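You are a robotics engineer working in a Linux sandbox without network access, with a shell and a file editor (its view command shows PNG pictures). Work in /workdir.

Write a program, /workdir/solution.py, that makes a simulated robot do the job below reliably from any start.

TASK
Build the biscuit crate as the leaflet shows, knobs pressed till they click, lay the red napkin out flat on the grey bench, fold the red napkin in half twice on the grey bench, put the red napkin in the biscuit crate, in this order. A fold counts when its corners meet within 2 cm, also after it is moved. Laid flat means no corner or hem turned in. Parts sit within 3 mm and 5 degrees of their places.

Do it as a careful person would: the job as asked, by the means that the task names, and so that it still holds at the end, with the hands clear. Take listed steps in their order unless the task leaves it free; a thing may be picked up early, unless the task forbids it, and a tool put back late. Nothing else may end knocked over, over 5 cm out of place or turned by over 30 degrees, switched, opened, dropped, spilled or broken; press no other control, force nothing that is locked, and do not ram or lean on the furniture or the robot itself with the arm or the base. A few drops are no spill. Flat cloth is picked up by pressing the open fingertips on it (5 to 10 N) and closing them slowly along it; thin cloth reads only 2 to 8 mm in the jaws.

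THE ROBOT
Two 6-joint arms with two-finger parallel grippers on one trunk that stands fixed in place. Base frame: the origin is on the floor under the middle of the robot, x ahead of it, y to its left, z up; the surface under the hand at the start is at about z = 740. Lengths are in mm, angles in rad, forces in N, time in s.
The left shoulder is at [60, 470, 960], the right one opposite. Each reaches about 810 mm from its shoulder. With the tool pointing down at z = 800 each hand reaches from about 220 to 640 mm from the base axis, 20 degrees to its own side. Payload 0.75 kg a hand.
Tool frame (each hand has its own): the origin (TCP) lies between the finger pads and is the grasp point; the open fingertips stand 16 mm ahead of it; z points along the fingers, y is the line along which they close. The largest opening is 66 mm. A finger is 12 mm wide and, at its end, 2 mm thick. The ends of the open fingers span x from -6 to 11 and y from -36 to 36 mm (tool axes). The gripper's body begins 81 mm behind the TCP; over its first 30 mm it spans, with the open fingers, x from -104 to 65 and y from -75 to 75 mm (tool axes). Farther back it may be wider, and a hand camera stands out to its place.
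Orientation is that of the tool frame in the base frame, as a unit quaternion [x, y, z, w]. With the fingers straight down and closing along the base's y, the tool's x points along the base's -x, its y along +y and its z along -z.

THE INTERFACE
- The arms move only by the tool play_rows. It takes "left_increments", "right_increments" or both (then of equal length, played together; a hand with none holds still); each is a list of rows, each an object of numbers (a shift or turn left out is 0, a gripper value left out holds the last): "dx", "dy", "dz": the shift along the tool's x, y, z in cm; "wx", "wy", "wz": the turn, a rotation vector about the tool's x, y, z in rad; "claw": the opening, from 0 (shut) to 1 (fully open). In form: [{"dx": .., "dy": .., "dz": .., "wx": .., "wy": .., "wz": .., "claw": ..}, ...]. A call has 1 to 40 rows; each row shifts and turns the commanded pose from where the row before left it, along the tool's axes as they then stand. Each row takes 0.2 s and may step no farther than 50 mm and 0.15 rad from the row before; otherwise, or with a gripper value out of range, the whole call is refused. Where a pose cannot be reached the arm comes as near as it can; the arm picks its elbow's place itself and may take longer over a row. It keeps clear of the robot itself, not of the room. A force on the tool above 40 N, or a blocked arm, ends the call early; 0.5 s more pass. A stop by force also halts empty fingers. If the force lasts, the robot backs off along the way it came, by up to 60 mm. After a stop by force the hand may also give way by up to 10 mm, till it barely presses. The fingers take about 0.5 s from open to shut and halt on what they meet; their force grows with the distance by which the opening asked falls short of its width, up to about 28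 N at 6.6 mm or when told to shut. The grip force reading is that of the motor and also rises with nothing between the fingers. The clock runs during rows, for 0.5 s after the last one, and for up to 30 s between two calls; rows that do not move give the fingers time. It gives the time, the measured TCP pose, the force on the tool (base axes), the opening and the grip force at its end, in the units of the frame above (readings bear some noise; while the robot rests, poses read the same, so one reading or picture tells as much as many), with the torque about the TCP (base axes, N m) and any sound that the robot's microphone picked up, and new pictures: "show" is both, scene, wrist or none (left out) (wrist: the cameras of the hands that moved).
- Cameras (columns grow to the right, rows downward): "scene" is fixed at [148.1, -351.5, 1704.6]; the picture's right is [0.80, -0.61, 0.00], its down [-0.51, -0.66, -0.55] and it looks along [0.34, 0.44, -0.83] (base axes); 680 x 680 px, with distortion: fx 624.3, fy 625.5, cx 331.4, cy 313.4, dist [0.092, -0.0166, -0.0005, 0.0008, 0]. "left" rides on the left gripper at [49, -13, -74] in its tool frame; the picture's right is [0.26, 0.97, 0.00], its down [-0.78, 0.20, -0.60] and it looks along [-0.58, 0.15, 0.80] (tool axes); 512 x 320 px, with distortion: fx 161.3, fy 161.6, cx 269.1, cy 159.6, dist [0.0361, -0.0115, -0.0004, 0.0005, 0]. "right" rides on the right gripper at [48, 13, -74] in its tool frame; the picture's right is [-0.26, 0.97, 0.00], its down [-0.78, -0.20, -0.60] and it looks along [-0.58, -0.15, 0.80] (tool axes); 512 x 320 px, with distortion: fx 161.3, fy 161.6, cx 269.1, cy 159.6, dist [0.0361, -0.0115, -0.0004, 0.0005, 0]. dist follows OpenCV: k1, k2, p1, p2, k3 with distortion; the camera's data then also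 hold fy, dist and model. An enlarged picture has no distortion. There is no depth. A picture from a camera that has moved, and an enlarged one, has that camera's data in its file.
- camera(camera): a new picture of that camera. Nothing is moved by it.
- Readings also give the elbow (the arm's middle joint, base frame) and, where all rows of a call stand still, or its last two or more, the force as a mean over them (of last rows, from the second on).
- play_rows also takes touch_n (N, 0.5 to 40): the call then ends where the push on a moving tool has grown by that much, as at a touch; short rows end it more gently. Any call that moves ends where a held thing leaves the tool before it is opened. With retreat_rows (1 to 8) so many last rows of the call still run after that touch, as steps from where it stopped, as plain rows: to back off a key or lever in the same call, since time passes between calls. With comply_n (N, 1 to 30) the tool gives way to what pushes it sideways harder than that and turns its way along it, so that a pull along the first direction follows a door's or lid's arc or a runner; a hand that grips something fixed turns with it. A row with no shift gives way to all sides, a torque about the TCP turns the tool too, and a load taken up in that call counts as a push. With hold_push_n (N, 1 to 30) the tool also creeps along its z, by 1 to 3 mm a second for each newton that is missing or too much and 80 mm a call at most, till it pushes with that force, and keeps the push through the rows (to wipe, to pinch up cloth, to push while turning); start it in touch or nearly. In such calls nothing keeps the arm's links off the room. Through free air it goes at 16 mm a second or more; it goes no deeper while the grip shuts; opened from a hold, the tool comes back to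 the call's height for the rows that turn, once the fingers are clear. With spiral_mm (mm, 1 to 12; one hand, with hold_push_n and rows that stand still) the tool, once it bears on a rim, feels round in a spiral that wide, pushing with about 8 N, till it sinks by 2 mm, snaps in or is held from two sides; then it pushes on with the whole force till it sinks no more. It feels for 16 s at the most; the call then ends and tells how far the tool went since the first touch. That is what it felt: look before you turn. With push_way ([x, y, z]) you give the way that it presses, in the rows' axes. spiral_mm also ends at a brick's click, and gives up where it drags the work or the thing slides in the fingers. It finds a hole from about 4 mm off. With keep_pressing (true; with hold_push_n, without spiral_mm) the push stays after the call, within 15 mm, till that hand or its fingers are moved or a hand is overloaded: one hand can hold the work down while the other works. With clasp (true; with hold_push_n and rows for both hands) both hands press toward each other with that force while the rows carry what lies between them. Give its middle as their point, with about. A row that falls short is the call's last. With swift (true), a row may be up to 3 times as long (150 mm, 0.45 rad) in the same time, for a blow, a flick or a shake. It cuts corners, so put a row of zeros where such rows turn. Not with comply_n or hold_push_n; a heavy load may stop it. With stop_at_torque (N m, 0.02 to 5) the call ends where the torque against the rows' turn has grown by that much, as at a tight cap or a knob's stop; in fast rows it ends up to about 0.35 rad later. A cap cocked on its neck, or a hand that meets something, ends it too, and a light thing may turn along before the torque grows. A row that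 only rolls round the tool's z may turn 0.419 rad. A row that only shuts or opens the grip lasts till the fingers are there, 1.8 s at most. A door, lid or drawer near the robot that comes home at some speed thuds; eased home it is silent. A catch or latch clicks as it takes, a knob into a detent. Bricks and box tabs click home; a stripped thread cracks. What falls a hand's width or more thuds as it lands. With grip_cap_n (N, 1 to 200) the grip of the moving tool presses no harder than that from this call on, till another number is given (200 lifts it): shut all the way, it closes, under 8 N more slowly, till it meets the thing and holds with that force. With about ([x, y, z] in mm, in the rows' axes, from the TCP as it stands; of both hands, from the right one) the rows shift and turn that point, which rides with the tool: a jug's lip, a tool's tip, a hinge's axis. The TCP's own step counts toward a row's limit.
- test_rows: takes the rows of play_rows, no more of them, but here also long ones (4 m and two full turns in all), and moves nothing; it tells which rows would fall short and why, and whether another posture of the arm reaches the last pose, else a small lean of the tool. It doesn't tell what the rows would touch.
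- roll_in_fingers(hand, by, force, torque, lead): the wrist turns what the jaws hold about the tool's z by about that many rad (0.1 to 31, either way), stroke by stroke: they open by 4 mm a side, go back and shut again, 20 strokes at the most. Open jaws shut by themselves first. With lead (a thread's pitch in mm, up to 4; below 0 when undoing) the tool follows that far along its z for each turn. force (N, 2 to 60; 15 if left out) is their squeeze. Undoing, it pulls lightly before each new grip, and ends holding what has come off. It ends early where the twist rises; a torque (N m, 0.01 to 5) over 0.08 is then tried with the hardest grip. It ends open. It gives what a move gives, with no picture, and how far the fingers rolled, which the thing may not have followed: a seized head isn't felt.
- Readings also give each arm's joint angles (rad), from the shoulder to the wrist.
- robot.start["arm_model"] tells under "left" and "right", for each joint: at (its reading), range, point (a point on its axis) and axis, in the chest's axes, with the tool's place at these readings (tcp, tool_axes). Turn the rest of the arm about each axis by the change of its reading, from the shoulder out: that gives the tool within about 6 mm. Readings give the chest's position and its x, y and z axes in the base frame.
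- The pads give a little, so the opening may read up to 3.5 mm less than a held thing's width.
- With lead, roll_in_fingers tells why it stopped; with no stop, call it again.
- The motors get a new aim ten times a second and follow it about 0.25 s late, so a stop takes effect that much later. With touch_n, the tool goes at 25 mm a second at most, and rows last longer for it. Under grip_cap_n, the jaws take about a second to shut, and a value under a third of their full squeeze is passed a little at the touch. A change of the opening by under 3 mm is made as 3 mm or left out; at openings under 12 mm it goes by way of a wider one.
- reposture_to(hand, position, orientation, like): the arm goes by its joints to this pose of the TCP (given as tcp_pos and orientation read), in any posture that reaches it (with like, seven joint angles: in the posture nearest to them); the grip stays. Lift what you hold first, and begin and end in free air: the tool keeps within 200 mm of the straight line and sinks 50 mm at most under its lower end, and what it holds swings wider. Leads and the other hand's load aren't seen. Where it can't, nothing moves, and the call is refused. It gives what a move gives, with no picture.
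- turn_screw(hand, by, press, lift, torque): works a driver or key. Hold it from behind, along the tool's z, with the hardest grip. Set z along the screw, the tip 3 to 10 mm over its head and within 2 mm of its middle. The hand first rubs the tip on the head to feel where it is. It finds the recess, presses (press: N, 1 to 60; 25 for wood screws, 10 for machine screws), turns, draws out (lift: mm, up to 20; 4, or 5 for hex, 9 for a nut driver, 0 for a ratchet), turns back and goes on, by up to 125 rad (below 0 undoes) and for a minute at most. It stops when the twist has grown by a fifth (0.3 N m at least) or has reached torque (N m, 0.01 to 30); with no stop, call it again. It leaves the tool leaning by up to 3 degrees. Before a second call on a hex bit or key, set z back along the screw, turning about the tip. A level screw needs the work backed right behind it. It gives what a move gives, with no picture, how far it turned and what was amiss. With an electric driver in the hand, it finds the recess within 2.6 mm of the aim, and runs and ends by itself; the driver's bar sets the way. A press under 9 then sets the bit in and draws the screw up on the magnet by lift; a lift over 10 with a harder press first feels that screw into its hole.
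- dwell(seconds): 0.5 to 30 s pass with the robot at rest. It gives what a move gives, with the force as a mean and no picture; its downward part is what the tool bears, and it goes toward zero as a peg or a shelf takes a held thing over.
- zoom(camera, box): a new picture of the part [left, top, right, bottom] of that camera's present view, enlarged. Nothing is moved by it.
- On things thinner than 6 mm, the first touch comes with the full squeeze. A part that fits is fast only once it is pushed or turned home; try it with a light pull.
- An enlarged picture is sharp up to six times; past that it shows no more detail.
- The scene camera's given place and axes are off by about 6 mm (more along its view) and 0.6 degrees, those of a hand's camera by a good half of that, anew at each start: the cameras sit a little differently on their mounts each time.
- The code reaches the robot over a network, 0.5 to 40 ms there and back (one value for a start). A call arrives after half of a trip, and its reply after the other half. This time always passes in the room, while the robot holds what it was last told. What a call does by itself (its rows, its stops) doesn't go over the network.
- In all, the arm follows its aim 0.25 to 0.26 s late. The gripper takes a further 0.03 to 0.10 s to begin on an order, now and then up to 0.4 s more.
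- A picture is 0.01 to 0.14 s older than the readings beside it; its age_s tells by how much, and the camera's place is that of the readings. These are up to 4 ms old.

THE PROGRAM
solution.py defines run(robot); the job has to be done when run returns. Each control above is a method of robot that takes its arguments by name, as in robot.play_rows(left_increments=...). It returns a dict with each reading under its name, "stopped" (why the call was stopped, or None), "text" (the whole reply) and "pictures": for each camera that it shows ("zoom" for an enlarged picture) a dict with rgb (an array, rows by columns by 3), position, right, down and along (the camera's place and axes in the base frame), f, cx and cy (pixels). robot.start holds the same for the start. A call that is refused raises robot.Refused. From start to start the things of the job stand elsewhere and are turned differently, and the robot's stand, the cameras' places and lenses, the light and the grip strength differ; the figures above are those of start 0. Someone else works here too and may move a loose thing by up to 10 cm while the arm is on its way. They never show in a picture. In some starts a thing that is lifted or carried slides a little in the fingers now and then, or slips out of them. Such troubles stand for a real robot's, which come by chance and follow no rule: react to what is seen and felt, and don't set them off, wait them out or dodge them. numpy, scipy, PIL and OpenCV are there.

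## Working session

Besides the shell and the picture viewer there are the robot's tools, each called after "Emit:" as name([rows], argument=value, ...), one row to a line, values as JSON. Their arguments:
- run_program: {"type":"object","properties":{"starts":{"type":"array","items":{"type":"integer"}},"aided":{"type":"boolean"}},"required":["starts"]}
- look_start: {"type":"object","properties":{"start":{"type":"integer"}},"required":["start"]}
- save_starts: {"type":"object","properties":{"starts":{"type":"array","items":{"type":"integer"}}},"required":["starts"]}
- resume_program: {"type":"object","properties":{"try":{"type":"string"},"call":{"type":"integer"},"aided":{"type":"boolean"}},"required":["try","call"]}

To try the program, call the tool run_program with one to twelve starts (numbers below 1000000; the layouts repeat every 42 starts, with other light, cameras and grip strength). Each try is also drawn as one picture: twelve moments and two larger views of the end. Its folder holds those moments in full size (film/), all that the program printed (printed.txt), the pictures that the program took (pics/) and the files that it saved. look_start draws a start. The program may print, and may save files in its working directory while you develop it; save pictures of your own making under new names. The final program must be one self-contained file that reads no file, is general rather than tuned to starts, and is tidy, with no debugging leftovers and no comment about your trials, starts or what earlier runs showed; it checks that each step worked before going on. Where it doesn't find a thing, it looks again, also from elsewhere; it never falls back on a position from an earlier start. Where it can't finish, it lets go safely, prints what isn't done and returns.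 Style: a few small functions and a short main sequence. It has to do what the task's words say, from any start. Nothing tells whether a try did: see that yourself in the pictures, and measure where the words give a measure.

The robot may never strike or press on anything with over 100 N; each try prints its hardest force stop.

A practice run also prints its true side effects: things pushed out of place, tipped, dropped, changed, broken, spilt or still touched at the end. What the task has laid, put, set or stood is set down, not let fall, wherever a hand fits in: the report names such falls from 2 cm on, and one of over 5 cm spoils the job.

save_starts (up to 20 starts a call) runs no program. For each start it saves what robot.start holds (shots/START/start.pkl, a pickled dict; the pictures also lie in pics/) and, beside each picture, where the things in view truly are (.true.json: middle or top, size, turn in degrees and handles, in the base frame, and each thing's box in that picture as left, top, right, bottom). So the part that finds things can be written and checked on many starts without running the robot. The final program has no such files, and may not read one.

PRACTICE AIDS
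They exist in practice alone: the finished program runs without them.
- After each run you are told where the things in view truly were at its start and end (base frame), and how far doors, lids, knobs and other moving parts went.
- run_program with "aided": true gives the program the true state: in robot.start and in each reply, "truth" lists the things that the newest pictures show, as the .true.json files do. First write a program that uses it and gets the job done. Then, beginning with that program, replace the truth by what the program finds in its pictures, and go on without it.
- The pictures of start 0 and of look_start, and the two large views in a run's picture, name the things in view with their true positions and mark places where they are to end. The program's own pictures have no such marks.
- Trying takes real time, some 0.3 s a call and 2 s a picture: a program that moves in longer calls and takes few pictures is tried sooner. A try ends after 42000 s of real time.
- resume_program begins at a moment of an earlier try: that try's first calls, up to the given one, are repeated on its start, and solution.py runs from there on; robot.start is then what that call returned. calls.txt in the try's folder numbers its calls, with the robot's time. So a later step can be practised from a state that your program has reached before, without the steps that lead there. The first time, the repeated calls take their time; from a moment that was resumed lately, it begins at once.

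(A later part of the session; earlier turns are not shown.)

Emit:
run_program(starts=[138,139,140,141,142,143,144,145,146,147,148,149], aided=true)

```text
start 138: the program crashed; ended at 2324 s after 1502 calls; force stops 2, the hardest at 52 N; side effects: napkin is still touched; picture: runs/175_start138/film.png
truly, at the start (base frame, mm): crate base middle [414.0, 117.0, 779.0], turned -93.0 degrees; green fir side middle [499.0, 408.0, 773.0], turned -5.0 degrees; red star side middle [496.0, 373.0, 773.0], turned -5.0 degrees; cream arched side middle [493.0, 338.0, 784.0], turned -5.0 degrees; green fir side middle [490.0, 303.0, 773.0], turned -5.0 degrees; handle rail middle [507.0, 488.0, 781.0], turned -5.0 degrees; handle rail middle [503.0, 446.0, 781.0], turned -5.0 degrees; red corner knob middle [275.0, 500.0, 751.0], turned -144.0 degrees; red corner knob middle [355.0, 409.0, 759.0], turned -101.0 degrees; red corner knob middle [279.0, 346.0, 751.0], turned 164.0 degrees; red corner knob middle [286.0, 292.0, 751.0], turned 69.0 degrees; red napkin middle [432.0, -273.0, 758.0], its own corners [[386.0, -296.0, 741.0], [393.0, -211.0, 791.0], [382.0, -202.0, 776.0], [509.0, -367.0, 741.0]], 25% lying open; grey bench top [645.0, 30.0, 740.0], turned 90.0 degrees; biscuit crate top [414.0, 117.0, 749.0], turned -93.0 degrees; crate parts board middle [473.0, 395.0, 750.0], turned -95.0 degrees
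truly, at the end (base frame, mm): crate base middle [381.0, -401.0, 779.0], turned -93.0 degrees; green fir side middle [376.0, -516.0, 775.0], turned 177.0 degrees; red star side middle [267.0, -396.0, 775.0], turned -93.0 degrees; cream arched side middle [497.0, -408.0, 786.0], turned 87.0 degrees; green fir side middle [388.0, -287.0, 775.0], turned -3.0 degrees; handle rail middle [376.0, -517.0, 821.0], turned 177.0 degrees; handle rail middle [388.0, -287.0, 822.0], turned -3.0 degrees; red corner knob middle [261.0, -510.0, 823.0], turned 138.0 degrees; red corner knob middle [273.0, -281.0, 823.0], turned 168.0 degrees; red corner knob middle [490.0, -522.0, 823.0], turned 99.0 degrees; red corner knob middle [502.0, -292.0, 823.0], turned 38.0 degrees; red napkin middle [521.0, -6.0, 753.0], its own corners [[530.0, -74.0, 791.0], [613.0, -86.0, 741.0], [613.0, -85.0, 746.0], [523.0, -71.0, 794.0]], 26% lying open; grey bench top [645.0, 30.0, 740.0], turned 90.0 degrees; biscuit crate top [381.0, -401.0, 749.0], turned -93.0 degrees; biscuit crate leaflet middle [819.0, 27.0, 873.0], turned -90.0 degrees; crate parts board middle [472.0, 395.0, 750.0], turned -95.0 degrees
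Traceback (most recent call last):
  File "solution.py", line 2706, in run
    persist(cell, stow_napkin, 60, start_over)
    ~~~~~~~^^^^^^^^^^^^^^^^^^^^^^^^^^^^^^^^^^^
  File "solution.py", line 2655, in persist
    return step(cell)
  File "solution.py", line 2691, in stow_napkin
    fold_again(cell)
    ~~~~~~~~~~^^^^^^
  File "solution.py", line 2455, in fold_again
    elif turn_over(cell, corners):
         ~~~~~~~~~^^^^^^^^^^^^^^^
  File "solution.py", line 2433, in turn_over
    gaps(cell.robot, 'apex')
    ~~~~^^^^^^^^^^^^^^^^^^^^
  File "solution.py", line 2805, in gaps
    t = nap(robot, tag, cam); ORACLE[0] = None
  File "solution.py", line 2813, in nap
    r = robot.camera(camera=cam)
        ^^^^^^^^^^^^
  File "solution.py", line 2844, in _capped
    raise RuntimeError('practice try cut off at its time cap')
RuntimeError: practice try cut off at its time cap

start 139: the program crashed; ended at 2411 s after 1493 calls; force stops 1, the hardest at 44 N; side effects: napkin is still touched; picture: runs/175_start139/film.png
truly, at the start (base frame, mm): crate base middle [464.0, 87.0, 779.0], turned -101.0 degrees; green fir side middle [499.0, 437.0, 773.0], turned 0.0 degrees; red star side middle [499.0, 402.0, 773.0], turned 0.0 degrees; cream arched side middle [499.0, 367.0, 784.0], turned 0.0 degrees; green fir side middle [499.0, 332.0, 773.0], turned 0.0 degrees; handle rail middle [498.0, 518.0, 781.0], turned 0.0 degrees; handle rail middle [499.0, 475.0, 781.0], turned 0.0 degrees; red corner knob middle [295.0, 506.0, 751.0], turned -63.0 degrees; red corner knob middle [282.0, 429.0, 751.0], turned -5.0 degrees; red corner knob middle [377.0, 285.0, 751.0], turned -68.0 degrees; red corner knob middle [286.0, 331.0, 751.0], turned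 159.0 degrees; red napkin middle [483.0, -229.0, 757.0], its own corners [[442.0, -255.0, 740.0], [388.0, -229.0, 757.0], [435.0, -199.0, 771.0], [572.0, -304.0, 741.0]], 25% lying open; grey bench top [645.0, 30.0, 740.0], turned 90.0 degrees; biscuit crate top [464.0, 87.0, 749.0], turned -101.0 degrees; crate parts board middle [474.0, 422.0, 750.0], turned -90.0 degrees
truly, at the end (base frame, mm): crate base middle [374.0, -401.0, 779.0], turned -93.0 degrees; green fir side middle [367.0, -516.0, 775.0], turned 177.0 degrees; red star side middle [259.0, -395.0, 775.0], turned -93.0 degrees; cream arched side middle [489.0, -407.0, 786.0], turned 87.0 degrees; green fir side middle [380.0, -287.0, 775.0], turned -3.0 degrees; handle rail middle [368.0, -517.0, 822.0], turned 177.0 degrees; handle rail middle [380.0, -287.0, 822.0], turned -3.0 degrees; red corner knob middle [253.0, -510.0, 823.0], turned -166.0 degrees; red corner knob middle [495.0, -293.0, 823.0], turned 62.0 degrees; red corner knob middle [483.0, -522.0, 823.0], turned -12.0 degrees; red corner knob middle [265.0, -280.0, 823.0], turned 125.0 degrees; red napkin middle [533.0, 109.0, 780.0], its own corners [[466.0, 178.0, 741.0], [499.0, -17.0, 753.0], [482.0, 64.0, 741.0], [545.0, 230.0, 832.0]], 31% lying open; grey bench top [645.0, 30.0, 740.0], turned 90.0 degrees; biscuit crate top [374.0, -401.0, 749.0], turned -93.0 degrees; crate parts board middle [473.0, 422.0, 750.0], turned -90.0 degrees; biscuit crate leaflet middle [795.0, 30.0, 873.0], turned -90.0 degrees
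Traceback (most recent call last):
  File "solution.py", line 2706, in run
    persist(cell, stow_napkin, 60, start_over)
    ~~~~~~~^^^^^^^^^^^^^^^^^^^^^^^^^^^^^^^^^^^
  File "solution.py", line 2655, in persist
    return step(cell)
  File "solution.py", line 2689, in stow_napkin
    fold_once(cell)
    ~~~~~~~~~^^^^^^
  File "solution.py", line 2405, in fold_once
    if not any(pinch_middle(cell, lay_flat(cell)) for _ in range(4)):
           ~~~^^^^^^^^^^^^^^^^^^^^^^^^^^^^^^^^^^^^^^^^^^^^^^^^^^^^^^
  File "solution.py", line 2405, in <genexpr>
    if not any(pinch_middle(cell, lay_flat(cell)) for _ in range(4)):
                                  ~~~~~~~~^^^^^^
  File "solution.py", line 2311, in lay_flat
    (lay_anew if cell.layings else open_up)(cell, look)
    ~~~~~~~~~~~~~~~~~~~~~~~~~~~~~~~~~~~~~~~^^^^^^^^^^^^
  File "solution.py", line 2266, in open_up
    holder = holder and next_corner(cell, holder)
                        ~~~~~~~~~~~^^^^^^^^^^^^^^
  File "solution.py", line 2202, in next_corner
    trail(holder, (320, -150 * side), (575, 205 * side), cell.chance.uniform(-40, 40))
    ~~~~~^^^^^^^^^^^^^^^^^^^^^^^^^^^^^^^^^^^^^^^^^^^^^^^^^^^^^^^^^^^^^^^^^^^^^^^^^^^^^
  File "solution.py", line 2131, in trail
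    glide({arm: [holding(arm, start + k * (end - start) + up * Z, inward) for k, up in ((0.25, 385), (0.6, 270), (1, 120))]})
    ~~~~~^^^^^^^^^^^^^^^^^^^^^^^^^^^^^^^^^^^^^^^^^^^^^^^^^^^^^^^^^^^^^^^^^^^^^^^^^^^^^^^^^^^^^^^^^^^^^^^^^^^^^^^^^^^^^^^^^^^^
  File "solution.py", line 1841, in glide
    while not play(paths, width, **options):
              ~~~~^^^^^^^^^^^^^^^^^^^^^^^^^
  File "solution.py", line 727, in play
    return send(paths, {arm: arm.aims(path, lead) for arm, path in paths.items()}, width, **options)
  File "solution.py", line 742, in send
    reply = first.robot.play_rows(**{arm.side + "_increments": rows[arm][i:i + 40] for arm in paths}, **options)
            ^^^^^^^^^^^^^^^^^^^^^
  File "solution.py", line 2844, in _capped
    raise RuntimeError('practice try cut off at its time cap')
RuntimeError: practice try cut off at its time cap

start 140: the program crashed; ended at 2305 s after 1485 calls; force stops 0; side effects: none; picture: runs/175_start140/film.png
truly, at the start (base frame, mm): crate base middle [452.0, 79.0, 779.0], turned -91.0 degrees; green fir side middle [490.0, 416.0, 773.0], turned -2.0 degrees; red star side middle [489.0, 381.0, 773.0], turned -2.0 degrees; cream arched side middle [488.0, 346.0, 784.0], turned -2.0 degrees; green fir side middle [487.0, 311.0, 773.0], turned -2.0 degrees; handle rail middle [493.0, 497.0, 781.0], turned -2.0 degrees; handle rail middle [491.0, 454.0, 781.0], turned -2.0 degrees; red corner knob middle [327.0, 534.0, 754.0], turned 70.0 degrees; red corner knob middle [331.0, 336.0, 759.0], turned -90.0 degrees; red corner knob middle [349.0, 376.0, 759.0], turned -148.0 degrees; red corner knob middle [274.0, 390.0, 751.0], turned -146.0 degrees; red napkin middle [435.0, -220.0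, 755.0], its own corners [[391.0, -259.0, 740.0], [336.0, -199.0, 741.0], [387.0, -98.0, 741.0], [567.0, -285.0, 741.0]], 36% lying open; grey bench top [645.0, 30.0, 740.0], turned 90.0 degrees; biscuit crate top [452.0, 79.0, 749.0], turned -91.0 degrees; crate parts board middle [465.0, 401.0, 750.0], turned -92.0 degrees
truly, at the end (base frame, mm): crate base middle [386.0, -393.0, 779.0], turned -92.0 degrees; green fir side middle [381.0, -508.0, 775.0], turned 178.0 degrees; red star side middle [271.0, -390.0, 775.0], turned -92.0 degrees; cream arched side middle [501.0, -397.0, 786.0], turned 88.0 degrees; green fir side middle [390.0, -278.0, 775.0], turned -2.0 degrees; handle rail middle [382.0, -509.0, 822.0], turned 178.0 degrees; handle rail middle [389.0, -279.0, 822.0], turned -2.0 degrees; red corner knob middle [267.0, -504.0, 823.0], turned 68.0 degrees; red corner knob middle [275.0, -274.0, 823.0], turned -167.0 degrees; red corner knob middle [497.0, -512.0, 823.0], turned 117.0 degrees; red corner knob middle [505.0, -282.0, 823.0], turned -115.0 degrees; red napkin middle [392.0, -50.0, 743.0], its own corners [[428.0, -145.0, 755.0], [435.0, -149.0, 741.0], [439.0, -152.0, 745.0], [438.0, -152.0, 746.0]], 27% lying open; grey bench top [645.0, 30.0, 740.0], turned 90.0 degrees; biscuit crate top [386.0, -393.0, 749.0], turned -92.0 degrees; crate parts board middle [465.0, 401.0, 750.0], turned -92.0 degrees
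Traceback (most recent call last):
  File "solution.py", line 2706, in run
    persist(cell, stow_napkin, 60, start_over)
    ~~~~~~~^^^^^^^^^^^^^^^^^^^^^^^^^^^^^^^^^^^
  File "solution.py", line 2655, in persist
    return step(cell)
  File "solution.py", line 2692, in stow_napkin
    press_fold(cell)
    ~~~~~~~~~~^^^^^^
  File "solution.py", line 2497, in press_fold
    pat(cell.right, *loose_corner(corners))
    ~~~^^^^^^^^^^^^^^^^^^^^^^^^^^^^^^^^^^^^
  File "solution.py", line 2476, in pat
    swing_over(arm, posed(at(30)), BENCH + clear)
    ~~~~~~~~~~^^^^^^^^^^^^^^^^^^^^^^^^^^^^^^^^^^^
  File "solution.py", line 948, in swing_over
    arm.swing(shifted(T, (top - T[2, 3]) * Z), q)
    ~~~~~~~~~^^^^^^^^^^^^^^^^^^^^^^^^^^^^^^^^^^^^
  File "solution.py", line 679, in swing
    self.reposture(*(coming or (T, q)))
    ~~~~~~~~~~~~~~^^^^^^^^^^^^^^^^^^^^^
  File "solution.py", line 702, in reposture
    if not (self.by_joints(last) or self.by_joints(high(first)) and self.by_rows(high(last)) and self.by_joints(last)):
            ~~~~~~~~~~~~~~^^^^^^
  File "solution.py", line 715, in by_joints
    self.took(self.robot.reposture_to(
              ^^^^^^^^^^^^^^^^^^^^^^^
  File "solution.py", line 2844, in _capped
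    raise RuntimeError('practice try cut off at its time cap')
RuntimeError: practice try cut off at its time cap

start 141: the program crashed; ended at 2259 s after 1419 calls; force stops 2, the hardest at 50 N; side effects: napkin is still touched; picture: runs/175_start141/film.png
truly, at the start (base frame, mm): crate base middle [454.0, 101.0, 779.0], turned -78.0 degrees; green fir side middle [491.0, 403.0, 773.0], turned 1.0 degrees; red star side middle [492.0, 368.0, 773.0], turned 1.0 degrees; cream arched side middle [492.0, 333.0, 784.0], turned 1.0 degrees; green fir side middle [492.0, 298.0, 773.0], turned 1.0 degrees; handle rail middle [491.0, 484.0, 781.0], turned 1.0 degrees; handle rail middle [491.0, 441.0, 781.0], turned 1.0 degrees; red corner knob middle [291.0, 499.0, 751.0], turned -162.0 degrees; red corner knob middle [326.0, 414.0, 762.0], turned -89.0 degrees; red corner knob middle [327.0, 360.0, 762.0], turned -89.0 degrees; red corner knob middle [343.0, 290.0, 759.0], turned 4.0 degrees; red napkin middle [439.0, -211.0, 755.0], its own corners [[395.0, -247.0, 741.0], [337.0, -183.0, 744.0], [445.0, -80.0, 741.0], [540.0, -299.0, 741.0]], 36% lying open; grey bench top [645.0, 30.0, 740.0], turned 90.0 degrees; biscuit crate top [454.0, 101.0, 749.0], turned -78.0 degrees; crate parts board middle [467.0, 388.0, 750.0], turned -89.0 degrees
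truly, at the end (base frame, mm): crate base middle [373.0, -404.0, 779.0], turned -93.0 degrees; green fir side middle [367.0, -519.0, 775.0], turned 177.0 degrees; red star side middle [259.0, -398.0, 775.0], turned -93.0 degrees; cream arched side middle [488.0, -412.0, 786.0], turned 87.0 degrees; green fir side middle [380.0, -290.0, 775.0], turned -3.0 degrees; handle rail middle [366.0, -519.0, 822.0], turned 177.0 degrees; handle rail middle [380.0, -290.0, 822.0], turned -3.0 degrees; red corner knob middle [265.0, -283.0, 823.0], turned 166.0 degrees; red corner knob middle [481.0, -526.0, 823.0], turned 147.0 degrees; red corner knob middle [495.0, -296.0, 823.0], turned -173.0 degrees; red corner knob middle [252.0, -512.0, 823.0], turned 19.0 degrees; red napkin middle [216.0, -4.0, 958.0], its own corners [[184.0, -135.0, 1092.0], [205.0, 130.0, 1097.0], [210.0, 163.0, 799.0], [244.0, -154.0, 807.0]], 13% lying open; grey bench top [645.0, 30.0, 740.0], turned 90.0 degrees
Traceback (most recent call last):
  File "solution.py", line 2706, in run
    persist(cell, stow_napkin, 60, start_over)
    ~~~~~~~^^^^^^^^^^^^^^^^^^^^^^^^^^^^^^^^^^^
  File "solution.py", line 2655, in persist
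    return step(cell)
  File "solution.py", line 2689, in stow_napkin
    fold_once(cell)
    ~~~~~~~~~^^^^^^
  File "solution.py", line 2405, in fold_once
    if not any(pinch_middle(cell, lay_flat(cell)) for _ in range(4)):
           ~~~^^^^^^^^^^^^^^^^^^^^^^^^^^^^^^^^^^^^^^^^^^^^^^^^^^^^^^
  File "solution.py", line 2405, in <genexpr>
    if not any(pinch_middle(cell, lay_flat(cell)) for _ in range(4)):
                                  ~~~~~~~~^^^^^^
  File "solution.py", line 2311, in lay_flat
    (lay_anew if cell.layings else open_up)(cell, look)
    ~~~~~~~~~~~~~~~~~~~~~~~~~~~~~~~~~~~~~~~^^^^^^^^^^^^
  File "solution.py", line 2268, in open_up
    lay_out(cell, unsure=holder)
    ~~~~~~~^^^^^^^^^^^^^^^^^^^^^
  File "solution.py", line 2175, in lay_out
    draw_out(cell, span, unsure)
    ~~~~~~~~^^^^^^^^^^^^^^^^^^^^
  File "solution.py", line 2169, in draw_out
    nap(cell.robot, 'hang2')
    ~~~^^^^^^^^^^^^^^^^^^^^^
  File "solution.py", line 2813, in nap
    r = robot.camera(camera=cam)
        ^^^^^^^^^^^^
  File "solution.py", line 2844, in _capped
    raise RuntimeError('practice try cut off at its time cap')
RuntimeError: practice try cut off at its time cap

start 142: the program crashed; ended at 2325 s after 1468 calls; force stops 3, the hardest at 52 N; side effects: napkin is still touched; picture: runs/175_start142/film.png
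truly, at the start (base frame, mm): crate base middle [457.0, 93.0, 779.0], turned -81.0 degrees; green fir side middle [475.0, 405.0, 773.0], turned 0.0 degrees; red star side middle [475.0, 370.0, 773.0], turned 0.0 degrees; cream arched side middle [475.0, 335.0, 784.0], turned 0.0 degrees; green fir side middle [475.0, 300.0, 773.0], turned 0.0 degrees; handle rail middle [475.0, 486.0, 781.0], turned 0.0 degrees; handle rail middle [475.0, 443.0, 781.0], turned 0.0 degrees; red corner knob middle [265.0, 424.0, 751.0], turned -172.0 degrees; red corner knob middle [291.0, 516.0, 751.0], turned -15.0 degrees; red corner knob middle [339.0, 390.0, 759.0], turned -54.0 degrees; red corner knob middle [300.0, 259.0, 754.0], turned -113.0 degrees; red napkin middle [443.0, -265.0, 761.0], its own corners [[398.0, -285.0, 741.0], [368.0, -265.0, 769.0], [448.0, -151.0, 741.0], [533.0, -303.0, 741.0]], 29% lying open; grey bench top [645.0, 30.0, 740.0], turned 90.0 degrees; biscuit crate top [457.0, 93.0, 749.0], turned -81.0 degrees; crate parts board middle [450.0, 390.0, 750.0], turned -90.0 degrees
truly, at the end (base frame, mm): crate base middle [381.0, -400.0, 779.0], turned -92.0 degrees; green fir side middle [377.0, -515.0, 775.0], turned 178.0 degrees; red star side middle [267.0, -397.0, 775.0], turned -92.0 degrees; cream arched side middle [497.0, -404.0, 786.0], turned 88.0 degrees; green fir side middle [385.0, -285.0, 775.0], turned -2.0 degrees; handle rail middle [378.0, -515.0, 822.0], turned 178.0 degrees; handle rail middle [385.0, -285.0, 822.0], turned -2.0 degrees; red corner knob middle [263.0, -512.0, 823.0], turned -67.0 degrees; red corner knob middle [500.0, -289.0, 823.0], turned 116.0 degrees; red corner knob middle [493.0, -519.0, 823.0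], turned 103.0 degrees; red corner knob middle [270.0, -282.0, 823.0], turned -122.0 degrees; red napkin middle [247.0, 11.0, 700.0], its own corners [[279.0, -137.0, 834.0], [273.0, 146.0, 821.0], [234.0, 138.0, 517.0], [190.0, -30.0, 587.0]], 15% lying open; grey bench top [645.0, 30.0, 740.0], turned 90.0 degrees; crate parts board middle [450.0, 390.0, 750.0], turned -90.0 degrees
Traceback (most recent call last):
  File "solution.py", line 2706, in run
    persist(cell, stow_napkin, 60, start_over)
    ~~~~~~~^^^^^^^^^^^^^^^^^^^^^^^^^^^^^^^^^^^
  File "solution.py", line 2655, in persist
    return step(cell)
  File "solution.py", line 2689, in stow_napkin
    fold_once(cell)
    ~~~~~~~~~^^^^^^
  File "solution.py", line 2405, in fold_once
    if not any(pinch_middle(cell, lay_flat(cell)) for _ in range(4)):
           ~~~^^^^^^^^^^^^^^^^^^^^^^^^^^^^^^^^^^^^^^^^^^^^^^^^^^^^^^
  File "solution.py", line 2405, in <genexpr>
    if not any(pinch_middle(cell, lay_flat(cell)) for _ in range(4)):
                                  ~~~~~~~~^^^^^^
  File "solution.py", line 2311, in lay_flat
    (lay_anew if cell.layings else open_up)(cell, look)
    ~~~~~~~~~~~~~~~~~~~~~~~~~~~~~~~~~~~~~~~^^^^^^^^^^^^
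  File "solution.py", line 2268, in open_up
    lay_out(cell, unsure=holder)
    ~~~~~~~^^^^^^^^^^^^^^^^^^^^^
  File "solution.py", line 2175, in lay_out
    draw_out(cell, span, unsure)
    ~~~~~~~~^^^^^^^^^^^^^^^^^^^^
  File "solution.py", line 2171, in draw_out
    glide(route((400, 45), (540, 34), (602, 24)))
    ~~~~~^^^^^^^^^^^^^^^^^^^^^^^^^^^^^^^^^^^^^^^^
  File "solution.py", line 1841, in glide
    while not play(paths, width, **options):
              ~~~~^^^^^^^^^^^^^^^^^^^^^^^^^
  File "solution.py", line 727, in play
    return send(paths, {arm: arm.aims(path, lead) for arm, path in paths.items()}, width, **options)
  File "solution.py", line 742, in send
    reply = first.robot.play_rows(**{arm.side + "_increments": rows[arm][i:i + 40] for arm in paths}, **options)
            ^^^^^^^^^^^^^^^^^^^^^
  File "solution.py", line 2844, in _capped
    raise RuntimeError('practice try cut off at its time cap')
RuntimeError: practice try cut off at its time cap

start 143: the program crashed; ended at 2354 s after 1519 calls; force stops 1, the hardest at 48 N; side effects: napkin is still touched; picture: runs/175_start143/film.png
truly, at the start (base frame, mm): crate base middle [476.0, 106.0, 779.0], turned -83.0 degrees; green fir side middle [475.0, 405.0, 773.0], turned 0.0 degrees; red star side middle [475.0, 370.0, 773.0], turned 0.0 degrees; cream arched side middle [475.0, 335.0, 784.0], turned 0.0 degrees; green fir side middle [475.0, 300.0, 773.0], turned 0.0 degrees; handle rail middle [475.0, 486.0, 781.0], turned 0.0 degrees; handle rail middle [475.0, 443.0, 781.0], turned 0.0 degrees; red corner knob middle [310.0, 324.0, 759.0], turned -47.0 degrees; red corner knob middle [304.0, 263.0, 751.0], turned -62.0 degrees; red corner knob middle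 [273.0, 356.0, 751.0], turned -155.0 degrees; red corner knob middle [270.0, 420.0, 751.0], turned 171.0 degrees; red napkin middle [434.0, -215.0, 756.0], its own corners [[388.0, -244.0, 741.0], [343.0, -169.0, 750.0], [408.0, -83.0, 741.0], [542.0, -309.0, 741.0]], 35% lying open; grey bench top [645.0, 30.0, 740.0], turned 90.0 degrees; biscuit crate top [476.0, 106.0, 749.0], turned -83.0 degrees; crate parts board middle [450.0, 390.0, 750.0], turned -90.0 degrees
truly, at the end (base frame, mm): crate base middle [381.0, -405.0, 779.0], turned -93.0 degrees; green fir side middle [374.0, -520.0, 775.0], turned 177.0 degrees; red star side middle [266.0, -399.0, 775.0], turned -93.0 degrees; cream arched side middle [496.0, -412.0, 786.0], turned 87.0 degrees; green fir side middle [388.0, -290.0, 775.0], turned -3.0 degrees; handle rail middle [374.0, -520.0, 822.0], turned 177.0 degrees; handle rail middle [388.0, -290.0, 822.0], turned -4.0 degrees; red corner knob middle [273.0, -283.0, 823.0], turned -133.0 degrees; red corner knob middle [260.0, -513.0, 823.0], turned 115.0 degrees; red corner knob middle [489.0, -526.0, 823.0], turned 53.0 degrees; red corner knob middle [503.0, -296.0, 823.0], turned -179.0 degrees; red napkin middle [518.0, -112.0, 763.0], its own corners [[440.0, 37.0, 741.0], [644.0, -127.0, 750.0], [495.0, -175.0, 754.0], [410.0, -30.0, 763.0]], 28% lying open; grey bench top [645.0, 30.0, 740.0], turned 90.0 degrees; biscuit crate leaflet middle [808.0, 107.0, 873.0], turned -95.0 degrees; crate parts board middle [449.0, 390.0, 750.0], turned -90.0 degrees
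th("solution.py")["run"](Robot())
  File "solution.py", line 2706, in run
    persist(cell, stow_napkin, 60, start_over)
    ~~~~~~~^^^^^^^^^^^^^^^^^^^^^^^^^^^^^^^^^^^
  File "solution.py", line 2655, in persist
    return step(cell)
  File "solution.py", line 2689, in stow_napkin
    fold_once(cell)
    ~~~~~~~~~^^^^^^
  File "solution.py", line 2405, in fold_once
    if not any(pinch_middle(cell, lay_flat(cell)) for _ in range(4)):
           ~~~^^^^^^^^^^^^^^^^^^^^^^^^^^^^^^^^^^^^^^^^^^^^^^^^^^^^^^
  File "solution.py", line 2405, in <genexpr>
    if not any(pinch_middle(cell, lay_flat(cell)) for _ in range(4)):
                                  ~~~~~~~~^^^^^^
  File "solution.py", line 2311, in lay_flat
    (lay_anew if cell.layings else open_up)(cell, look)
    ~~~~~~~~~~~~~~~~~~~~~~~~~~~~~~~~~~~~~~~^^^^^^^^^^^^
  File "solution.py", line 2266, in open_up
    holder = holder and next_corner(cell, holder)
                        ~~~~~~~~~~~^^^^^^^^^^^^^^
  File "solution.py", line 2213, in next_corner
    if not any(take_best(cell, offers) for _ in range(2)):
           ~~~^^^^^^^^^^^^^^^^^^^^^^^^^^^^^^^^^^^^^^^^^^^
  File "solution.py", line 2213, in <genexpr>
    if not any(take_best(cell, offers) for _ in range(2)):
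               ~~~~~~~~~^^^^^^^^^^^^^^
  File "solution.py", line 2097, in take_best
    taken = scoop(cell, {arm: hem}, depth) and got_hold(arm)
            ~~~~~^^^^^^^^^^^^^^^^^^^^^^^^^
  File "solution.py", line 2004, in scoop
    lift_off(hems, 24, grip_cap_n=2 + 3 * layers)
    ~~~~~~~~^^^^^^^^^^^^^^^^^^^^^^^^^^^^^^^^^^^^^
  File "solution.py", line 1874, in lift_off
    glide({arm: [moved(stance_of(arm), k ** 1.6 * height * Z) for k in np.linspace(0.2, 1, 6)] for arm in arms}, rest=0, **options)
    ~~~~~^^^^^^^^^^^^^^^^^^^^^^^^^^^^^^^^^^^^^^^^^^^^^^^^^^^^^^^^^^^^^^^^^^^^^^^^^^^^^^^^^^^^^^^^^^^^^^^^^^^^^^^^^^^^^^^^^^^^^^^^^^
  File "solution.py", line 1841, in glide
    while not play(paths, width, **options):
              ~~~~^^^^^^^^^^^^^^^^^^^^^^^^^
  File "solution.py", line 727, in play
    return send(paths, {arm: arm.aims(path, lead) for arm, path in paths.items()}, width, **options)
  File "solution.py", line 742, in send
    reply = first.robot.play_rows(**{arm.side + "_increments": rows[arm][i:i + 40] for arm in paths}, **options)
            ^^^^^^^^^^^^^^^^^^^^^
  File "solution.py", line 2844, in _capped
    raise RuntimeError('practice try cut off at its time cap')
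RuntimeError: practice try cut off at its time cap

start 144: the program crashed; ended at 2457 s after 1554 calls; force stops 1, the hardest at 53 N; side effects: napkin is still touched; picture: runs/175_start144/film.png
truly, at the start (base frame, mm): crate base middle [475.0, 60.0, 779.0], turned -89.0 degrees; green fir side middle [482.0, 411.0, 773.0], turned 6.0 degrees; red star side middle [486.0, 376.0, 773.0], turned 6.0 degrees; cream arched side middle [490.0, 341.0, 784.0], turned 6.0 degrees; green fir side middle [493.0, 307.0, 773.0], turned 6.0 degrees; handle rail middle [474.0, 491.0, 781.0], turned 6.0 degrees; handle rail middle [478.0, 449.0, 781.0], turned 6.0 degrees; red corner knob middle [297.0, 482.0, 759.0], turned -33.0 degrees; red corner knob middle [266.0, 440.0, 751.0], turned -53.0 degrees; red corner knob middle [308.0, 364.0, 759.0], turned 156.0 degrees; red corner knob middle [284.0, 276.0, 751.0], turned 171.0 degrees; red napkin middle [444.0, -237.0, 755.0], its own corners [[398.0, -277.0, 741.0], [349.0, -212.0, 741.0], [450.0, -147.0, 741.0], [531.0, -289.0, 741.0]], 32% lying open; grey bench top [645.0, 30.0, 740.0], turned 90.0 degrees; biscuit crate top [475.0, 60.0, 749.0], turned -89.0 degrees; crate parts board middle [459.0, 393.0, 750.0], turned -84.0 degrees
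truly, at the end (base frame, mm): crate base middle [381.0, -402.0, 779.0], turned -94.0 degrees; green fir side middle [374.0, -516.0, 775.0], turned 176.0 degrees; red star side middle [266.0, -395.0, 775.0], turned -93.0 degrees; cream arched side middle [496.0, -408.0, 786.0], turned 87.0 degrees; green fir side middle [389.0, -287.0, 775.0], turned -4.0 degrees; handle rail middle [373.0, -517.0, 821.0], turned 177.0 degrees; handle rail middle [388.0, -287.0, 822.0], turned -4.0 degrees; red corner knob middle [259.0, -509.0, 823.0], turned 59.0 degrees; red corner knob middle [503.0, -294.0, 823.0], turned -48.0 degrees; red corner knob middle [489.0, -524.0, 823.0], turned 101.0 degrees; red corner knob middle [273.0, -280.0, 823.0], turned 85.0 degrees; red napkin middle [541.0, -15.0, 744.0], its own corners [[607.0, -98.0, 756.0], [612.0, -96.0, 759.0], [614.0, -91.0, 741.0], [611.0, -92.0, 741.0]], 26% lying open; grey bench top [645.0, 30.0, 740.0], turned 90.0 degrees; biscuit crate leaflet middle [814.0, 43.0, 873.0], turned -93.0 degrees; crate parts board middle [459.0, 393.0, 750.0], turned -84.0 degrees
Traceback (most recent call last):
  File "solution.py", line 2706, in run
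    persist(cell, stow_napkin, 60, start_over)
    ~~~~~~~^^^^^^^^^^^^^^^^^^^^^^^^^^^^^^^^^^^
  File "solution.py", line 2655, in persist
    return step(cell)
  File "solution.py", line 2692, in stow_napkin
    press_fold(cell)
    ~~~~~~~~~~^^^^^^
  File "solution.py", line 2495, in press_fold
    draw_near(cell.right, corners, TIP_AT - loose_corner(corners)[0])
    ~~~~~~~~~^^^^^^^^^^^^^^^^^^^^^^^^^^^^^^^^^^^^^^^^^^^^^^^^^^^^^^^^
  File "solution.py", line 2470, in draw_near
    slide({arm: [holding(arm, spot + k * by, heading(lead - arm.shoulder) + 90 * arm.inner) for k in np.linspace(0, 1, 5)]}, 4)
    ~~~~~^^^^^^^^^^^^^^^^^^^^^^^^^^^^^^^^^^^^^^^^^^^^^^^^^^^^^^^^^^^^^^^^^^^^^^^^^^^^^^^^^^^^^^^^^^^^^^^^^^^^^^^^^^^^^^^^^^^^^^
  File "solution.py", line 2057, in slide
    bear(routes, force)
    ~~~~^^^^^^^^^^^^^^^
  File "solution.py", line 1856, in bear
    send({arm: [arm.goal] for arm in arms}, aims)
    ~~~~^^^^^^^^^^^^^^^^^^^^^^^^^^^^^^^^^^^^^^^^^
  File "solution.py", line 742, in send
    reply = first.robot.play_rows(**{arm.side + "_increments": rows[arm][i:i + 40] for arm in paths}, **options)
            ^^^^^^^^^^^^^^^^^^^^^
  File "solution.py", line 2844, in _capped
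    raise RuntimeError('practice try cut off at its time cap')
RuntimeError: practice try cut off at its time cap

start 145: the program crashed; ended at 2337 s after 1493 calls; force stops 2, the hardest at 59 N; side effects: none; picture: runs/175_start145/film.png
truly, at the start (base frame, mm): crate base middle [437.0, 102.0, 779.0], turned -106.0 degrees; green fir side middle [475.0, 405.0, 773.0], turned 0.0 degrees; red star side middle [475.0, 370.0, 773.0], turned 0.0 degrees; cream arched side middle [475.0, 335.0, 784.0], turned 0.0 degrees; green fir side middle [475.0, 300.0, 773.0], turned 0.0 degrees; handle rail middle [475.0, 486.0, 781.0], turned 0.0 degrees; handle rail middle [475.0, 443.0, 781.0], turned 0.0 degrees; red corner knob middle [299.0, 479.0, 759.0], turned -13.0 degrees; red corner knob middle [260.0, 425.0, 751.0], turned 164.0 degrees; red corner knob middle [310.0, 363.0, 762.0], turned -90.0 degrees; red corner knob middle [254.0, 346.0, 750.0], turned -25.0 degrees; red napkin middle [420.0, -253.0, 758.0], its own corners [[373.0, -277.0, 741.0], [326.0, -197.0, 741.0], [430.0, -178.0, 741.0], [474.0, -373.0, 742.0]], 29% lying open; grey bench top [645.0, 30.0, 740.0], turned 90.0 degrees; biscuit crate top [437.0, 102.0, 749.0], turned -106.0 degrees; crate parts board middle [450.0, 390.0, 750.0], turned -90.0 degrees
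truly, at the end (base frame, mm): crate base middle [374.0, -401.0, 779.0], turned -94.0 degrees; green fir side middle [366.0, -516.0, 775.0], turned 176.0 degrees; red star side middle [259.0, -394.0, 775.0], turned -94.0 degrees; cream arched side middle [489.0, -408.0, 786.0], turned 86.0 degrees; green fir side middle [382.0, -286.0, 775.0], turned -4.0 degrees; handle rail middle [367.0, -516.0, 822.0], turned 176.0 degrees; handle rail middle [381.0, -287.0, 822.0], turned -4.0 degrees; red corner knob middle [496.0, -293.0, 823.0], turned 126.0 degrees; red corner knob middle [252.0, -508.0, 823.0], turned -176.0 degrees; red corner knob middle [266.0, -279.0, 823.0], turned -119.0 degrees; red corner knob middle [481.0, -523.0, 823.0], turned -125.0 degrees; red napkin middle [335.0, -112.0, 748.0], its own corners [[297.0, 50.0, 741.0], [323.0, -241.0, 762.0], [354.0, -268.0, 741.0], [427.0, -89.0, 741.0]], 38% lying open; grey bench top [645.0, 30.0, 740.0], turned 90.0 degrees; crate parts board middle [450.0, 390.0, 750.0], turned -90.0 degrees
Traceback (most recent call last):
  File "solution.py", line 2706, in run
    persist(cell, stow_napkin, 60, start_over)
    ~~~~~~~^^^^^^^^^^^^^^^^^^^^^^^^^^^^^^^^^^^
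  File "solution.py", line 2655, in persist
    return step(cell)
  File "solution.py", line 2689, in stow_napkin
    fold_once(cell)
    ~~~~~~~~~^^^^^^
  File "solution.py", line 2405, in fold_once
    if not any(pinch_middle(cell, lay_flat(cell)) for _ in range(4)):
           ~~~^^^^^^^^^^^^^^^^^^^^^^^^^^^^^^^^^^^^^^^^^^^^^^^^^^^^^^
  File "solution.py", line 2405, in <genexpr>
    if not any(pinch_middle(cell, lay_flat(cell)) for _ in range(4)):
                                  ~~~~~~~~^^^^^^
  File "solution.py", line 2300, in lay_flat
    look, near = best_look(cell, near), MIDDLE
                 ~~~~~~~~~^^^^^^^^^^^^
  File "solution.py", line 2289, in best_look
    looks = [find_napkin(cell, near)]
             ~~~~~~~~~~~^^^^^^^^^^^^
  File "solution.py", line 1749, in find_napkin
    clear_view(cell, near)
    ~~~~~~~~~~^^^^^^^^^^^^
  File "solution.py", line 833, in clear_view
    arm.swing(rest)
    ~~~~~~~~~^^^^^^
  File "solution.py", line 679, in swing
    self.reposture(*(coming or (T, q)))
    ~~~~~~~~~~~~~~^^^^^^^^^^^^^^^^^^^^^
  File "solution.py", line 702, in reposture
    if not (self.by_joints(last) or self.by_joints(high(first)) and self.by_rows(high(last)) and self.by_joints(last)):
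            ~~~~~~~~~~~~~~^^^^^^
  File "solution.py", line 715, in by_joints
    self.took(self.robot.reposture_to(
              ^^^^^^^^^^^^^^^^^^^^^^^
  File "solution.py", line 2844, in _capped
    raise RuntimeError('practice try cut off at its time cap')
RuntimeError: practice try cut off at its time cap

start 146: the program crashed; ended at 2379 s after 1526 calls; force stops 1, the hardest at 48 N; side effects: napkin is still touched; picture: runs/175_start146/film.png
truly, at the start (base frame, mm): crate base middle [462.0, 97.0, 779.0], turned -90.0 degrees; green fir side middle [472.0, 402.0, 773.0], turned 0.0 degrees; red star side middle [472.0, 367.0, 773.0], turned 0.0 degrees; cream arched side middle [472.0, 332.0, 784.0], turned 0.0 degrees; green fir side middle [473.0, 297.0, 773.0], turned 0.0 degrees; handle rail middle [472.0, 483.0, 781.0], turned 0.0 degrees; handle rail middle [472.0, 440.0, 781.0], turned 0.0 degrees; red corner knob middle [309.0, 520.0, 751.0], turned 24.0 degrees; red corner knob middle [291.0, 257.0, 751.0], turned -85.0 degrees; red corner knob middle [277.0, 328.0, 754.0], turned -136.0 degrees; red corner knob middle [335.0, 393.0, 759.0], turned 11.0 degrees; red napkin middle [483.0, -229.0, 757.0], its own corners [[442.0, -255.0, 740.0], [388.0, -229.0, 757.0], [435.0, -199.0, 771.0], [572.0, -304.0, 741.0]], 25% lying open; grey bench top [645.0, 30.0, 740.0], turned 90.0 degrees; biscuit crate top [462.0, 97.0, 749.0], turned -90.0 degrees; crate parts board middle [447.0, 387.0, 750.0], turned -90.0 degrees
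truly, at the end (base frame, mm): crate base middle [380.0, -399.0, 779.0], turned -93.0 degrees; green fir side middle [375.0, -513.0, 775.0], turned 177.0 degrees; red star side middle [265.0, -394.0, 775.0], turned -93.0 degrees; cream arched side middle [495.0, -404.0, 786.0], turned 87.0 degrees; green fir side middle [385.0, -284.0, 775.0], turned -3.0 degrees; handle rail middle [374.0, -514.0, 821.0], turned 177.0 degrees; handle rail middle [385.0, -284.0, 822.0], turned -3.0 degrees; red corner knob middle [260.0, -508.0, 823.0], turned 21.0 degrees; red corner knob middle [500.0, -289.0, 823.0], turned 95.0 degrees; red corner knob middle [270.0, -279.0, 823.0], turned 57.0 degrees; red corner knob middle [490.0, -519.0, 823.0], turned 82.0 degrees; red napkin middle [546.0, 136.0, 784.0], its own corners [[535.0, 35.0, 741.0], [448.0, 24.0, 741.0], [569.0, 126.0, 777.0], [565.0, 154.0, 829.0]], 23% lying open; grey bench top [645.0, 30.0, 740.0], turned 90.0 degrees; biscuit crate top [380.0, -399.0, 749.0], turned -93.0 degrees; crate parts board middle [447.0, 387.0, 750.0], turned -90.0 degrees; biscuit crate leaflet middle [809.0, 49.0, 873.0], turned -87.0 degrees
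Traceback (most recent call last):
  File "solution.py", line 2706, in run
    persist(cell, stow_napkin, 60, start_over)
    ~~~~~~~^^^^^^^^^^^^^^^^^^^^^^^^^^^^^^^^^^^
  File "solution.py", line 2655, in persist
    return step(cell)
  File "solution.py", line 2689, in stow_napkin
    fold_once(cell)
    ~~~~~~~~~^^^^^^
  File "solution.py", line 2405, in fold_once
    if not any(pinch_middle(cell, lay_flat(cell)) for _ in range(4)):
           ~~~^^^^^^^^^^^^^^^^^^^^^^^^^^^^^^^^^^^^^^^^^^^^^^^^^^^^^^
  File "solution.py", line 2405, in <genexpr>
    if not any(pinch_middle(cell, lay_flat(cell)) for _ in range(4)):
                                  ~~~~~~~~^^^^^^
  File "solution.py", line 2311, in lay_flat
    (lay_anew if cell.layings else open_up)(cell, look)
    ~~~~~~~~~~~~~~~~~~~~~~~~~~~~~~~~~~~~~~~^^^^^^^^^^^^
  File "solution.py", line 2266, in open_up
    holder = holder and next_corner(cell, holder)
                        ~~~~~~~~~~~^^^^^^^^^^^^^^
  File "solution.py", line 2213, in next_corner
    if not any(take_best(cell, offers) for _ in range(2)):
           ~~~^^^^^^^^^^^^^^^^^^^^^^^^^^^^^^^^^^^^^^^^^^^
  File "solution.py", line 2213, in <genexpr>
    if not any(take_best(cell, offers) for _ in range(2)):
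               ~~~~~~~~~^^^^^^^^^^^^^^
  File "solution.py", line 2097, in take_best
    taken = scoop(cell, {arm: hem}, depth) and got_hold(arm)
            ~~~~~^^^^^^^^^^^^^^^^^^^^^^^^^
  File "solution.py", line 1988, in scoop
    glide({arm: [moved(stance, 55 * Z)] for arm, stance in stances.items()}, 20, 2, OPENING)
    ~~~~~^^^^^^^^^^^^^^^^^^^^^^^^^^^^^^^^^^^^^^^^^^^^^^^^^^^^^^^^^^^^^^^^^^^^^^^^^^^^^^^^^^^
  File "solution.py", line 1841, in glide
    while not play(paths, width, **options):
              ~~~~^^^^^^^^^^^^^^^^^^^^^^^^^
  File "solution.py", line 727, in play
    return send(paths, {arm: arm.aims(path, lead) for arm, path in paths.items()}, width, **options)
  File "solution.py", line 742, in send
    reply = first.robot.play_rows(**{arm.side + "_increments": rows[arm][i:i + 40] for arm in paths}, **options)
            ^^^^^^^^^^^^^^^^^^^^^
  File "solution.py", line 2844, in _capped
    raise RuntimeError('practice try cut off at its time cap')
RuntimeError: practice try cut off at its time cap

start 147: the program crashed; ended at 2274 s after 1428 calls; force stops 0; side effects: napkin is still touched; picture: runs/175_start147/film.png
truly, at the start (base frame, mm): crate base middle [463.0, 107.0, 779.0], turned -102.0 degrees; green fir side middle [498.0, 417.0, 773.0], turned -3.0 degrees; red star side middle [496.0, 382.0, 773.0], turned -3.0 degrees; cream arched side middle [494.0, 347.0, 784.0], turned -3.0 degrees; green fir side middle [493.0, 312.0, 773.0], turned -3.0 degrees; handle rail middle [501.0, 498.0, 781.0], turned -3.0 degrees; handle rail middle [499.0, 455.0, 781.0], turned -3.0 degrees; red corner knob middle [276.0, 482.0, 751.0], turned -126.0 degrees; red corner knob middle [333.0, 436.0, 762.0], turned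 -93.0 degrees; red corner knob middle [345.0, 508.0, 759.0], turned 115.0 degrees; red corner knob middle [343.0, 376.0, 759.0], turned 171.0 degrees; red napkin middle [435.0, -221.0, 761.0], its own corners [[392.0, -250.0, 741.0], [340.0, -194.0, 741.0], [408.0, -153.0, 749.0], [516.0, -311.0, 741.0]], 23% lying open; grey bench top [645.0, 30.0, 740.0], turned 90.0 degrees; biscuit crate top [463.0, 107.0, 749.0], turned -102.0 degrees; crate parts board middle [472.0, 403.0, 750.0], turned -93.0 degrees
truly, at the end (base frame, mm): crate base middle [391.0, -397.0, 779.0], turned -92.0 degrees; green fir side middle [387.0, -512.0, 775.0], turned 178.0 degrees; red star side middle [276.0, -395.0, 775.0], turned -92.0 degrees; cream arched side middle [506.0, -400.0, 786.0], turned 88.0 degrees; green fir side middle [395.0, -283.0, 775.0], turned -2.0 degrees; handle rail middle [387.0, -513.0, 822.0], turned 178.0 degrees; handle rail middle [395.0, -283.0, 822.0], turned -2.0 degrees; red corner knob middle [272.0, -509.0, 823.0], turned 54.0 degrees; red corner knob middle [279.0, -279.0, 823.0], turned -132.0 degrees; red corner knob middle [502.0, -516.0, 823.0], turned 93.0 degrees; red corner knob middle [509.0, -286.0, 823.0], turned 60.0 degrees; red napkin middle [524.0, -64.0, 768.0], its own corners [[450.0, -11.0, 741.0], [504.0, -127.0, 741.0], [577.0, -206.0, 855.0], [482.0, -39.0, 741.0]], 26% lying open; grey bench top [645.0, 30.0, 740.0], turned 90.0 degrees; biscuit crate top [391.0, -397.0, 749.0], turned -92.0 degrees; crate parts board middle [472.0, 401.0, 750.0], turned -92.0 degrees; biscuit crate leaflet middle [822.0, 71.0, 873.0], turned -90.0 degrees
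run_module_as_main
  File "<frozen runpy>", line 88, in _run_code
  File "solution.py", line 2706, in run
    persist(cell, stow_napkin, 60, start_over)
    ~~~~~~~^^^^^^^^^^^^^^^^^^^^^^^^^^^^^^^^^^^
  File "solution.py", line 2655, in persist
    return step(cell)
  File "solution.py", line 2689, in stow_napkin
    fold_once(cell)
    ~~~~~~~~~^^^^^^
  File "solution.py", line 2405, in fold_once
    if not any(pinch_middle(cell, lay_flat(cell)) for _ in range(4)):
           ~~~^^^^^^^^^^^^^^^^^^^^^^^^^^^^^^^^^^^^^^^^^^^^^^^^^^^^^^
  File "solution.py", line 2405, in <genexpr>
    if not any(pinch_middle(cell, lay_flat(cell)) for _ in range(4)):
                                  ~~~~~~~~^^^^^^
  File "solution.py", line 2311, in lay_flat
    (lay_anew if cell.layings else open_up)(cell, look)
    ~~~~~~~~~~~~~~~~~~~~~~~~~~~~~~~~~~~~~~~^^^^^^^^^^^^
  File "solution.py", line 2266, in open_up
    holder = holder and next_corner(cell, holder)
                        ~~~~~~~~~~~^^^^^^^^^^^^^^
  File "solution.py", line 2213, in next_corner
    if not any(take_best(cell, offers) for _ in range(2)):
           ~~~^^^^^^^^^^^^^^^^^^^^^^^^^^^^^^^^^^^^^^^^^^^
  File "solution.py", line 2213, in <genexpr>
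    if not any(take_best(cell, offers) for _ in range(2)):
               ~~~~~~~~~^^^^^^^^^^^^^^
  File "solution.py", line 2097, in take_best
    taken = scoop(cell, {arm: hem}, depth) and got_hold(arm)
            ~~~~~^^^^^^^^^^^^^^^^^^^^^^^^^
  File "solution.py", line 1995, in scoop
    gather(straddle(stances, opening, layers), opening, layers)
    ~~~~~~^^^^^^^^^^^^^^^^^^^^^^^^^^^^^^^^^^^^^^^^^^^^^^^^^^^^^
  File "solution.py", line 1943, in gather
    if play({arm: [pose(arm, w) for w in widths] for arm in rises}, widths, False, grip_cap_n=200) or "force" in arm.stopped:
       ~~~~^^^^^^^^^^^^^^^^^^^^^^^^^^^^^^^^^^^^^^^^^^^^^^^^^^^^^^^^^^^^^^^^^^^^^^^^^^^^^^^^^^^^^^^
  File "solution.py", line 727, in play
    return send(paths, {arm: arm.aims(path, lead) for arm, path in paths.items()}, width, **options)
  File "solution.py", line 742, in send
    reply = first.robot.play_rows(**{arm.side + "_increments": rows[arm][i:i + 40] for arm in paths}, **options)
            ^^^^^^^^^^^^^^^^^^^^^
  File "solution.py", line 2844, in _capped
    raise RuntimeError('practice try cut off at its time cap')
RuntimeError: practice try cut off at its time cap

start 148: the program crashed; ended at 2187 s after 1362 calls; force stops 1, the hardest at 48 N; side effects: napkin is still touched; picture: runs/175_start148/film.png
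truly, at the start (base frame, mm): crate base middle [481.0, 47.0, 779.0], turned -86.0 degrees; green fir side middle [477.0, 427.0, 773.0], turned -2.0 degrees; red star side middle [476.0, 392.0, 773.0], turned -2.0 degrees; cream arched side middle [475.0, 357.0, 784.0], turned -2.0 degrees; green fir side middle [474.0, 322.0, 773.0], turned -2.0 degrees; handle rail middle [480.0, 508.0, 781.0], turned -2.0 degrees; handle rail middle [479.0, 465.0, 781.0], turned -2.0 degrees; red corner knob middle [341.0, 517.0, 759.0], turned 17.0 degrees; red corner knob middle [282.0, 369.0, 753.0], turned 142.0 degrees; red corner knob middle [333.0, 344.0, 759.0], turned 16.0 degrees; red corner knob middle [309.0, 257.0, 751.0], turned -137.0 degrees; red napkin middle [483.0, -229.0, 757.0], its own corners [[442.0, -255.0, 740.0], [388.0, -229.0, 757.0], [435.0, -199.0, 771.0], [572.0, -304.0, 741.0]], 25% lying open; grey bench top [645.0, 30.0, 740.0], turned 90.0 degrees; crate parts board middle [452.0, 413.0, 750.0], turned -92.0 degrees
truly, at the end (base frame, mm): crate base middle [379.0, -401.0, 779.0], turned -92.0 degrees; green fir side middle [375.0, -516.0, 775.0], turned 178.0 degrees; red star side middle [264.0, -397.0, 775.0], turned -92.0 degrees; cream arched side middle [494.0, -406.0, 786.0], turned 88.0 degrees; green fir side middle [384.0, -286.0, 775.0], turned -2.0 degrees; handle rail middle [374.0, -516.0, 822.0], turned 178.0 degrees; handle rail middle [384.0, -286.0, 822.0], turned -2.0 degrees; red corner knob middle [260.0, -512.0, 823.0], turned -59.0 degrees; red corner knob middle [489.0, -521.0, 823.0], turned 136.0 degrees; red corner knob middle [498.0, -291.0, 823.0], turned 54.0 degrees; red corner knob middle [269.0, -282.0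, 823.0], turned -168.0 degrees; red napkin middle [553.0, 25.0, 748.0], its own corners [[389.0, 50.0, 754.0], [589.0, 169.0, 755.0], [427.0, 35.0, 744.0], [600.0, -105.0, 772.0]], 44% lying open; grey bench top [645.0, 30.0, 740.0], turned 90.0 degrees; biscuit crate top [379.0, -401.0, 749.0], turned -92.0 degrees; biscuit crate leaflet middle [813.0, 97.0, 873.0], turned -88.0 degrees; crate parts board middle [452.0, 413.0, 750.0], turned -92.0 degrees

  File "solution.py", line 2655, in persist
    return step(cell)
  File "solution.py", line 2689, in stow_napkin
    fold_once(cell)
    ~~~~~~~~~^^^^^^
  File "solution.py", line 2405, in fold_once
    if not any(pinch_middle(cell, lay_flat(cell)) for _ in range(4)):
           ~~~^^^^^^^^^^^^^^^^^^^^^^^^^^^^^^^^^^^^^^^^^^^^^^^^^^^^^^
  File "solution.py", line 2405, in <genexpr>
    if not any(pinch_middle(cell, lay_flat(cell)) for _ in range(4)):
                                  ~~~~~~~~^^^^^^
  File "solution.py", line 2311, in lay_flat
    (lay_anew if cell.layings else open_up)(cell, look)
    ~~~~~~~~~~~~~~~~~~~~~~~~~~~~~~~~~~~~~~~^^^^^^^^^^^^
  File "solution.py", line 2266, in open_up
    holder = holder and next_corner(cell, holder)
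                        ~~~~~~~~~~~^^^^^^^^^^^^^^
  File "solution.py", line 2217, in next_corner
    elif take_best(cell, corner_offers(flanks, [other])) or take_best(cell, side_offers(look, tail, other)) and by_the_tail(cell, other):
                                                                                                                ~~~~~~~~~~~^^^^^^^^^^^^^
  File "solution.py", line 2191, in by_the_tail
    if take_best(cell, corner_offers(near, [other]) + (rim_offers(look, [other], apex + 400 * X) if apex[0] < 410 else [])):
       ~~~~~~~~~^^^^^^^^^^^^^^^^^^^^^^^^^^^^^^^^^^^^^^^^^^^^^^^^^^^^^^^^^^^^^^^^^^^^^^^^^^^^^^^^^^^^^^^^^^^^^^^^^^^^^^^^^^^
  File "solution.py", line 2097, in take_best
    taken = scoop(cell, {arm: hem}, depth) and got_hold(arm)
            ~~~~~^^^^^^^^^^^^^^^^^^^^^^^^^
  File "solution.py", line 1995, in scoop
    gather(straddle(stances, opening, layers), opening, layers)
    ~~~~~~^^^^^^^^^^^^^^^^^^^^^^^^^^^^^^^^^^^^^^^^^^^^^^^^^^^^^
  File "solution.py", line 1943, in gather
    if play({arm: [pose(arm, w) for w in widths] for arm in rises}, widths, False, grip_cap_n=200) or "force" in arm.stopped:
       ~~~~^^^^^^^^^^^^^^^^^^^^^^^^^^^^^^^^^^^^^^^^^^^^^^^^^^^^^^^^^^^^^^^^^^^^^^^^^^^^^^^^^^^^^^^
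  File "solution.py", line 727, in play
    return send(paths, {arm: arm.aims(path, lead) for arm, path in paths.items()}, width, **options)
  File "solution.py", line 742, in send
    reply = first.robot.play_rows(**{arm.side + "_increments": rows[arm][i:i + 40] for arm in paths}, **options)
            ^^^^^^^^^^^^^^^^^^^^^
  File "solution.py", line 2844, in _capped
    raise RuntimeError('practice try cut off at its time cap')
RuntimeError: practice try cut off at its time cap

start 149: the program crashed; ended at 2162 s after 1335 calls; force stops 1, the hardest at 44 N; side effects: none; picture: runs/175_start149/film.png
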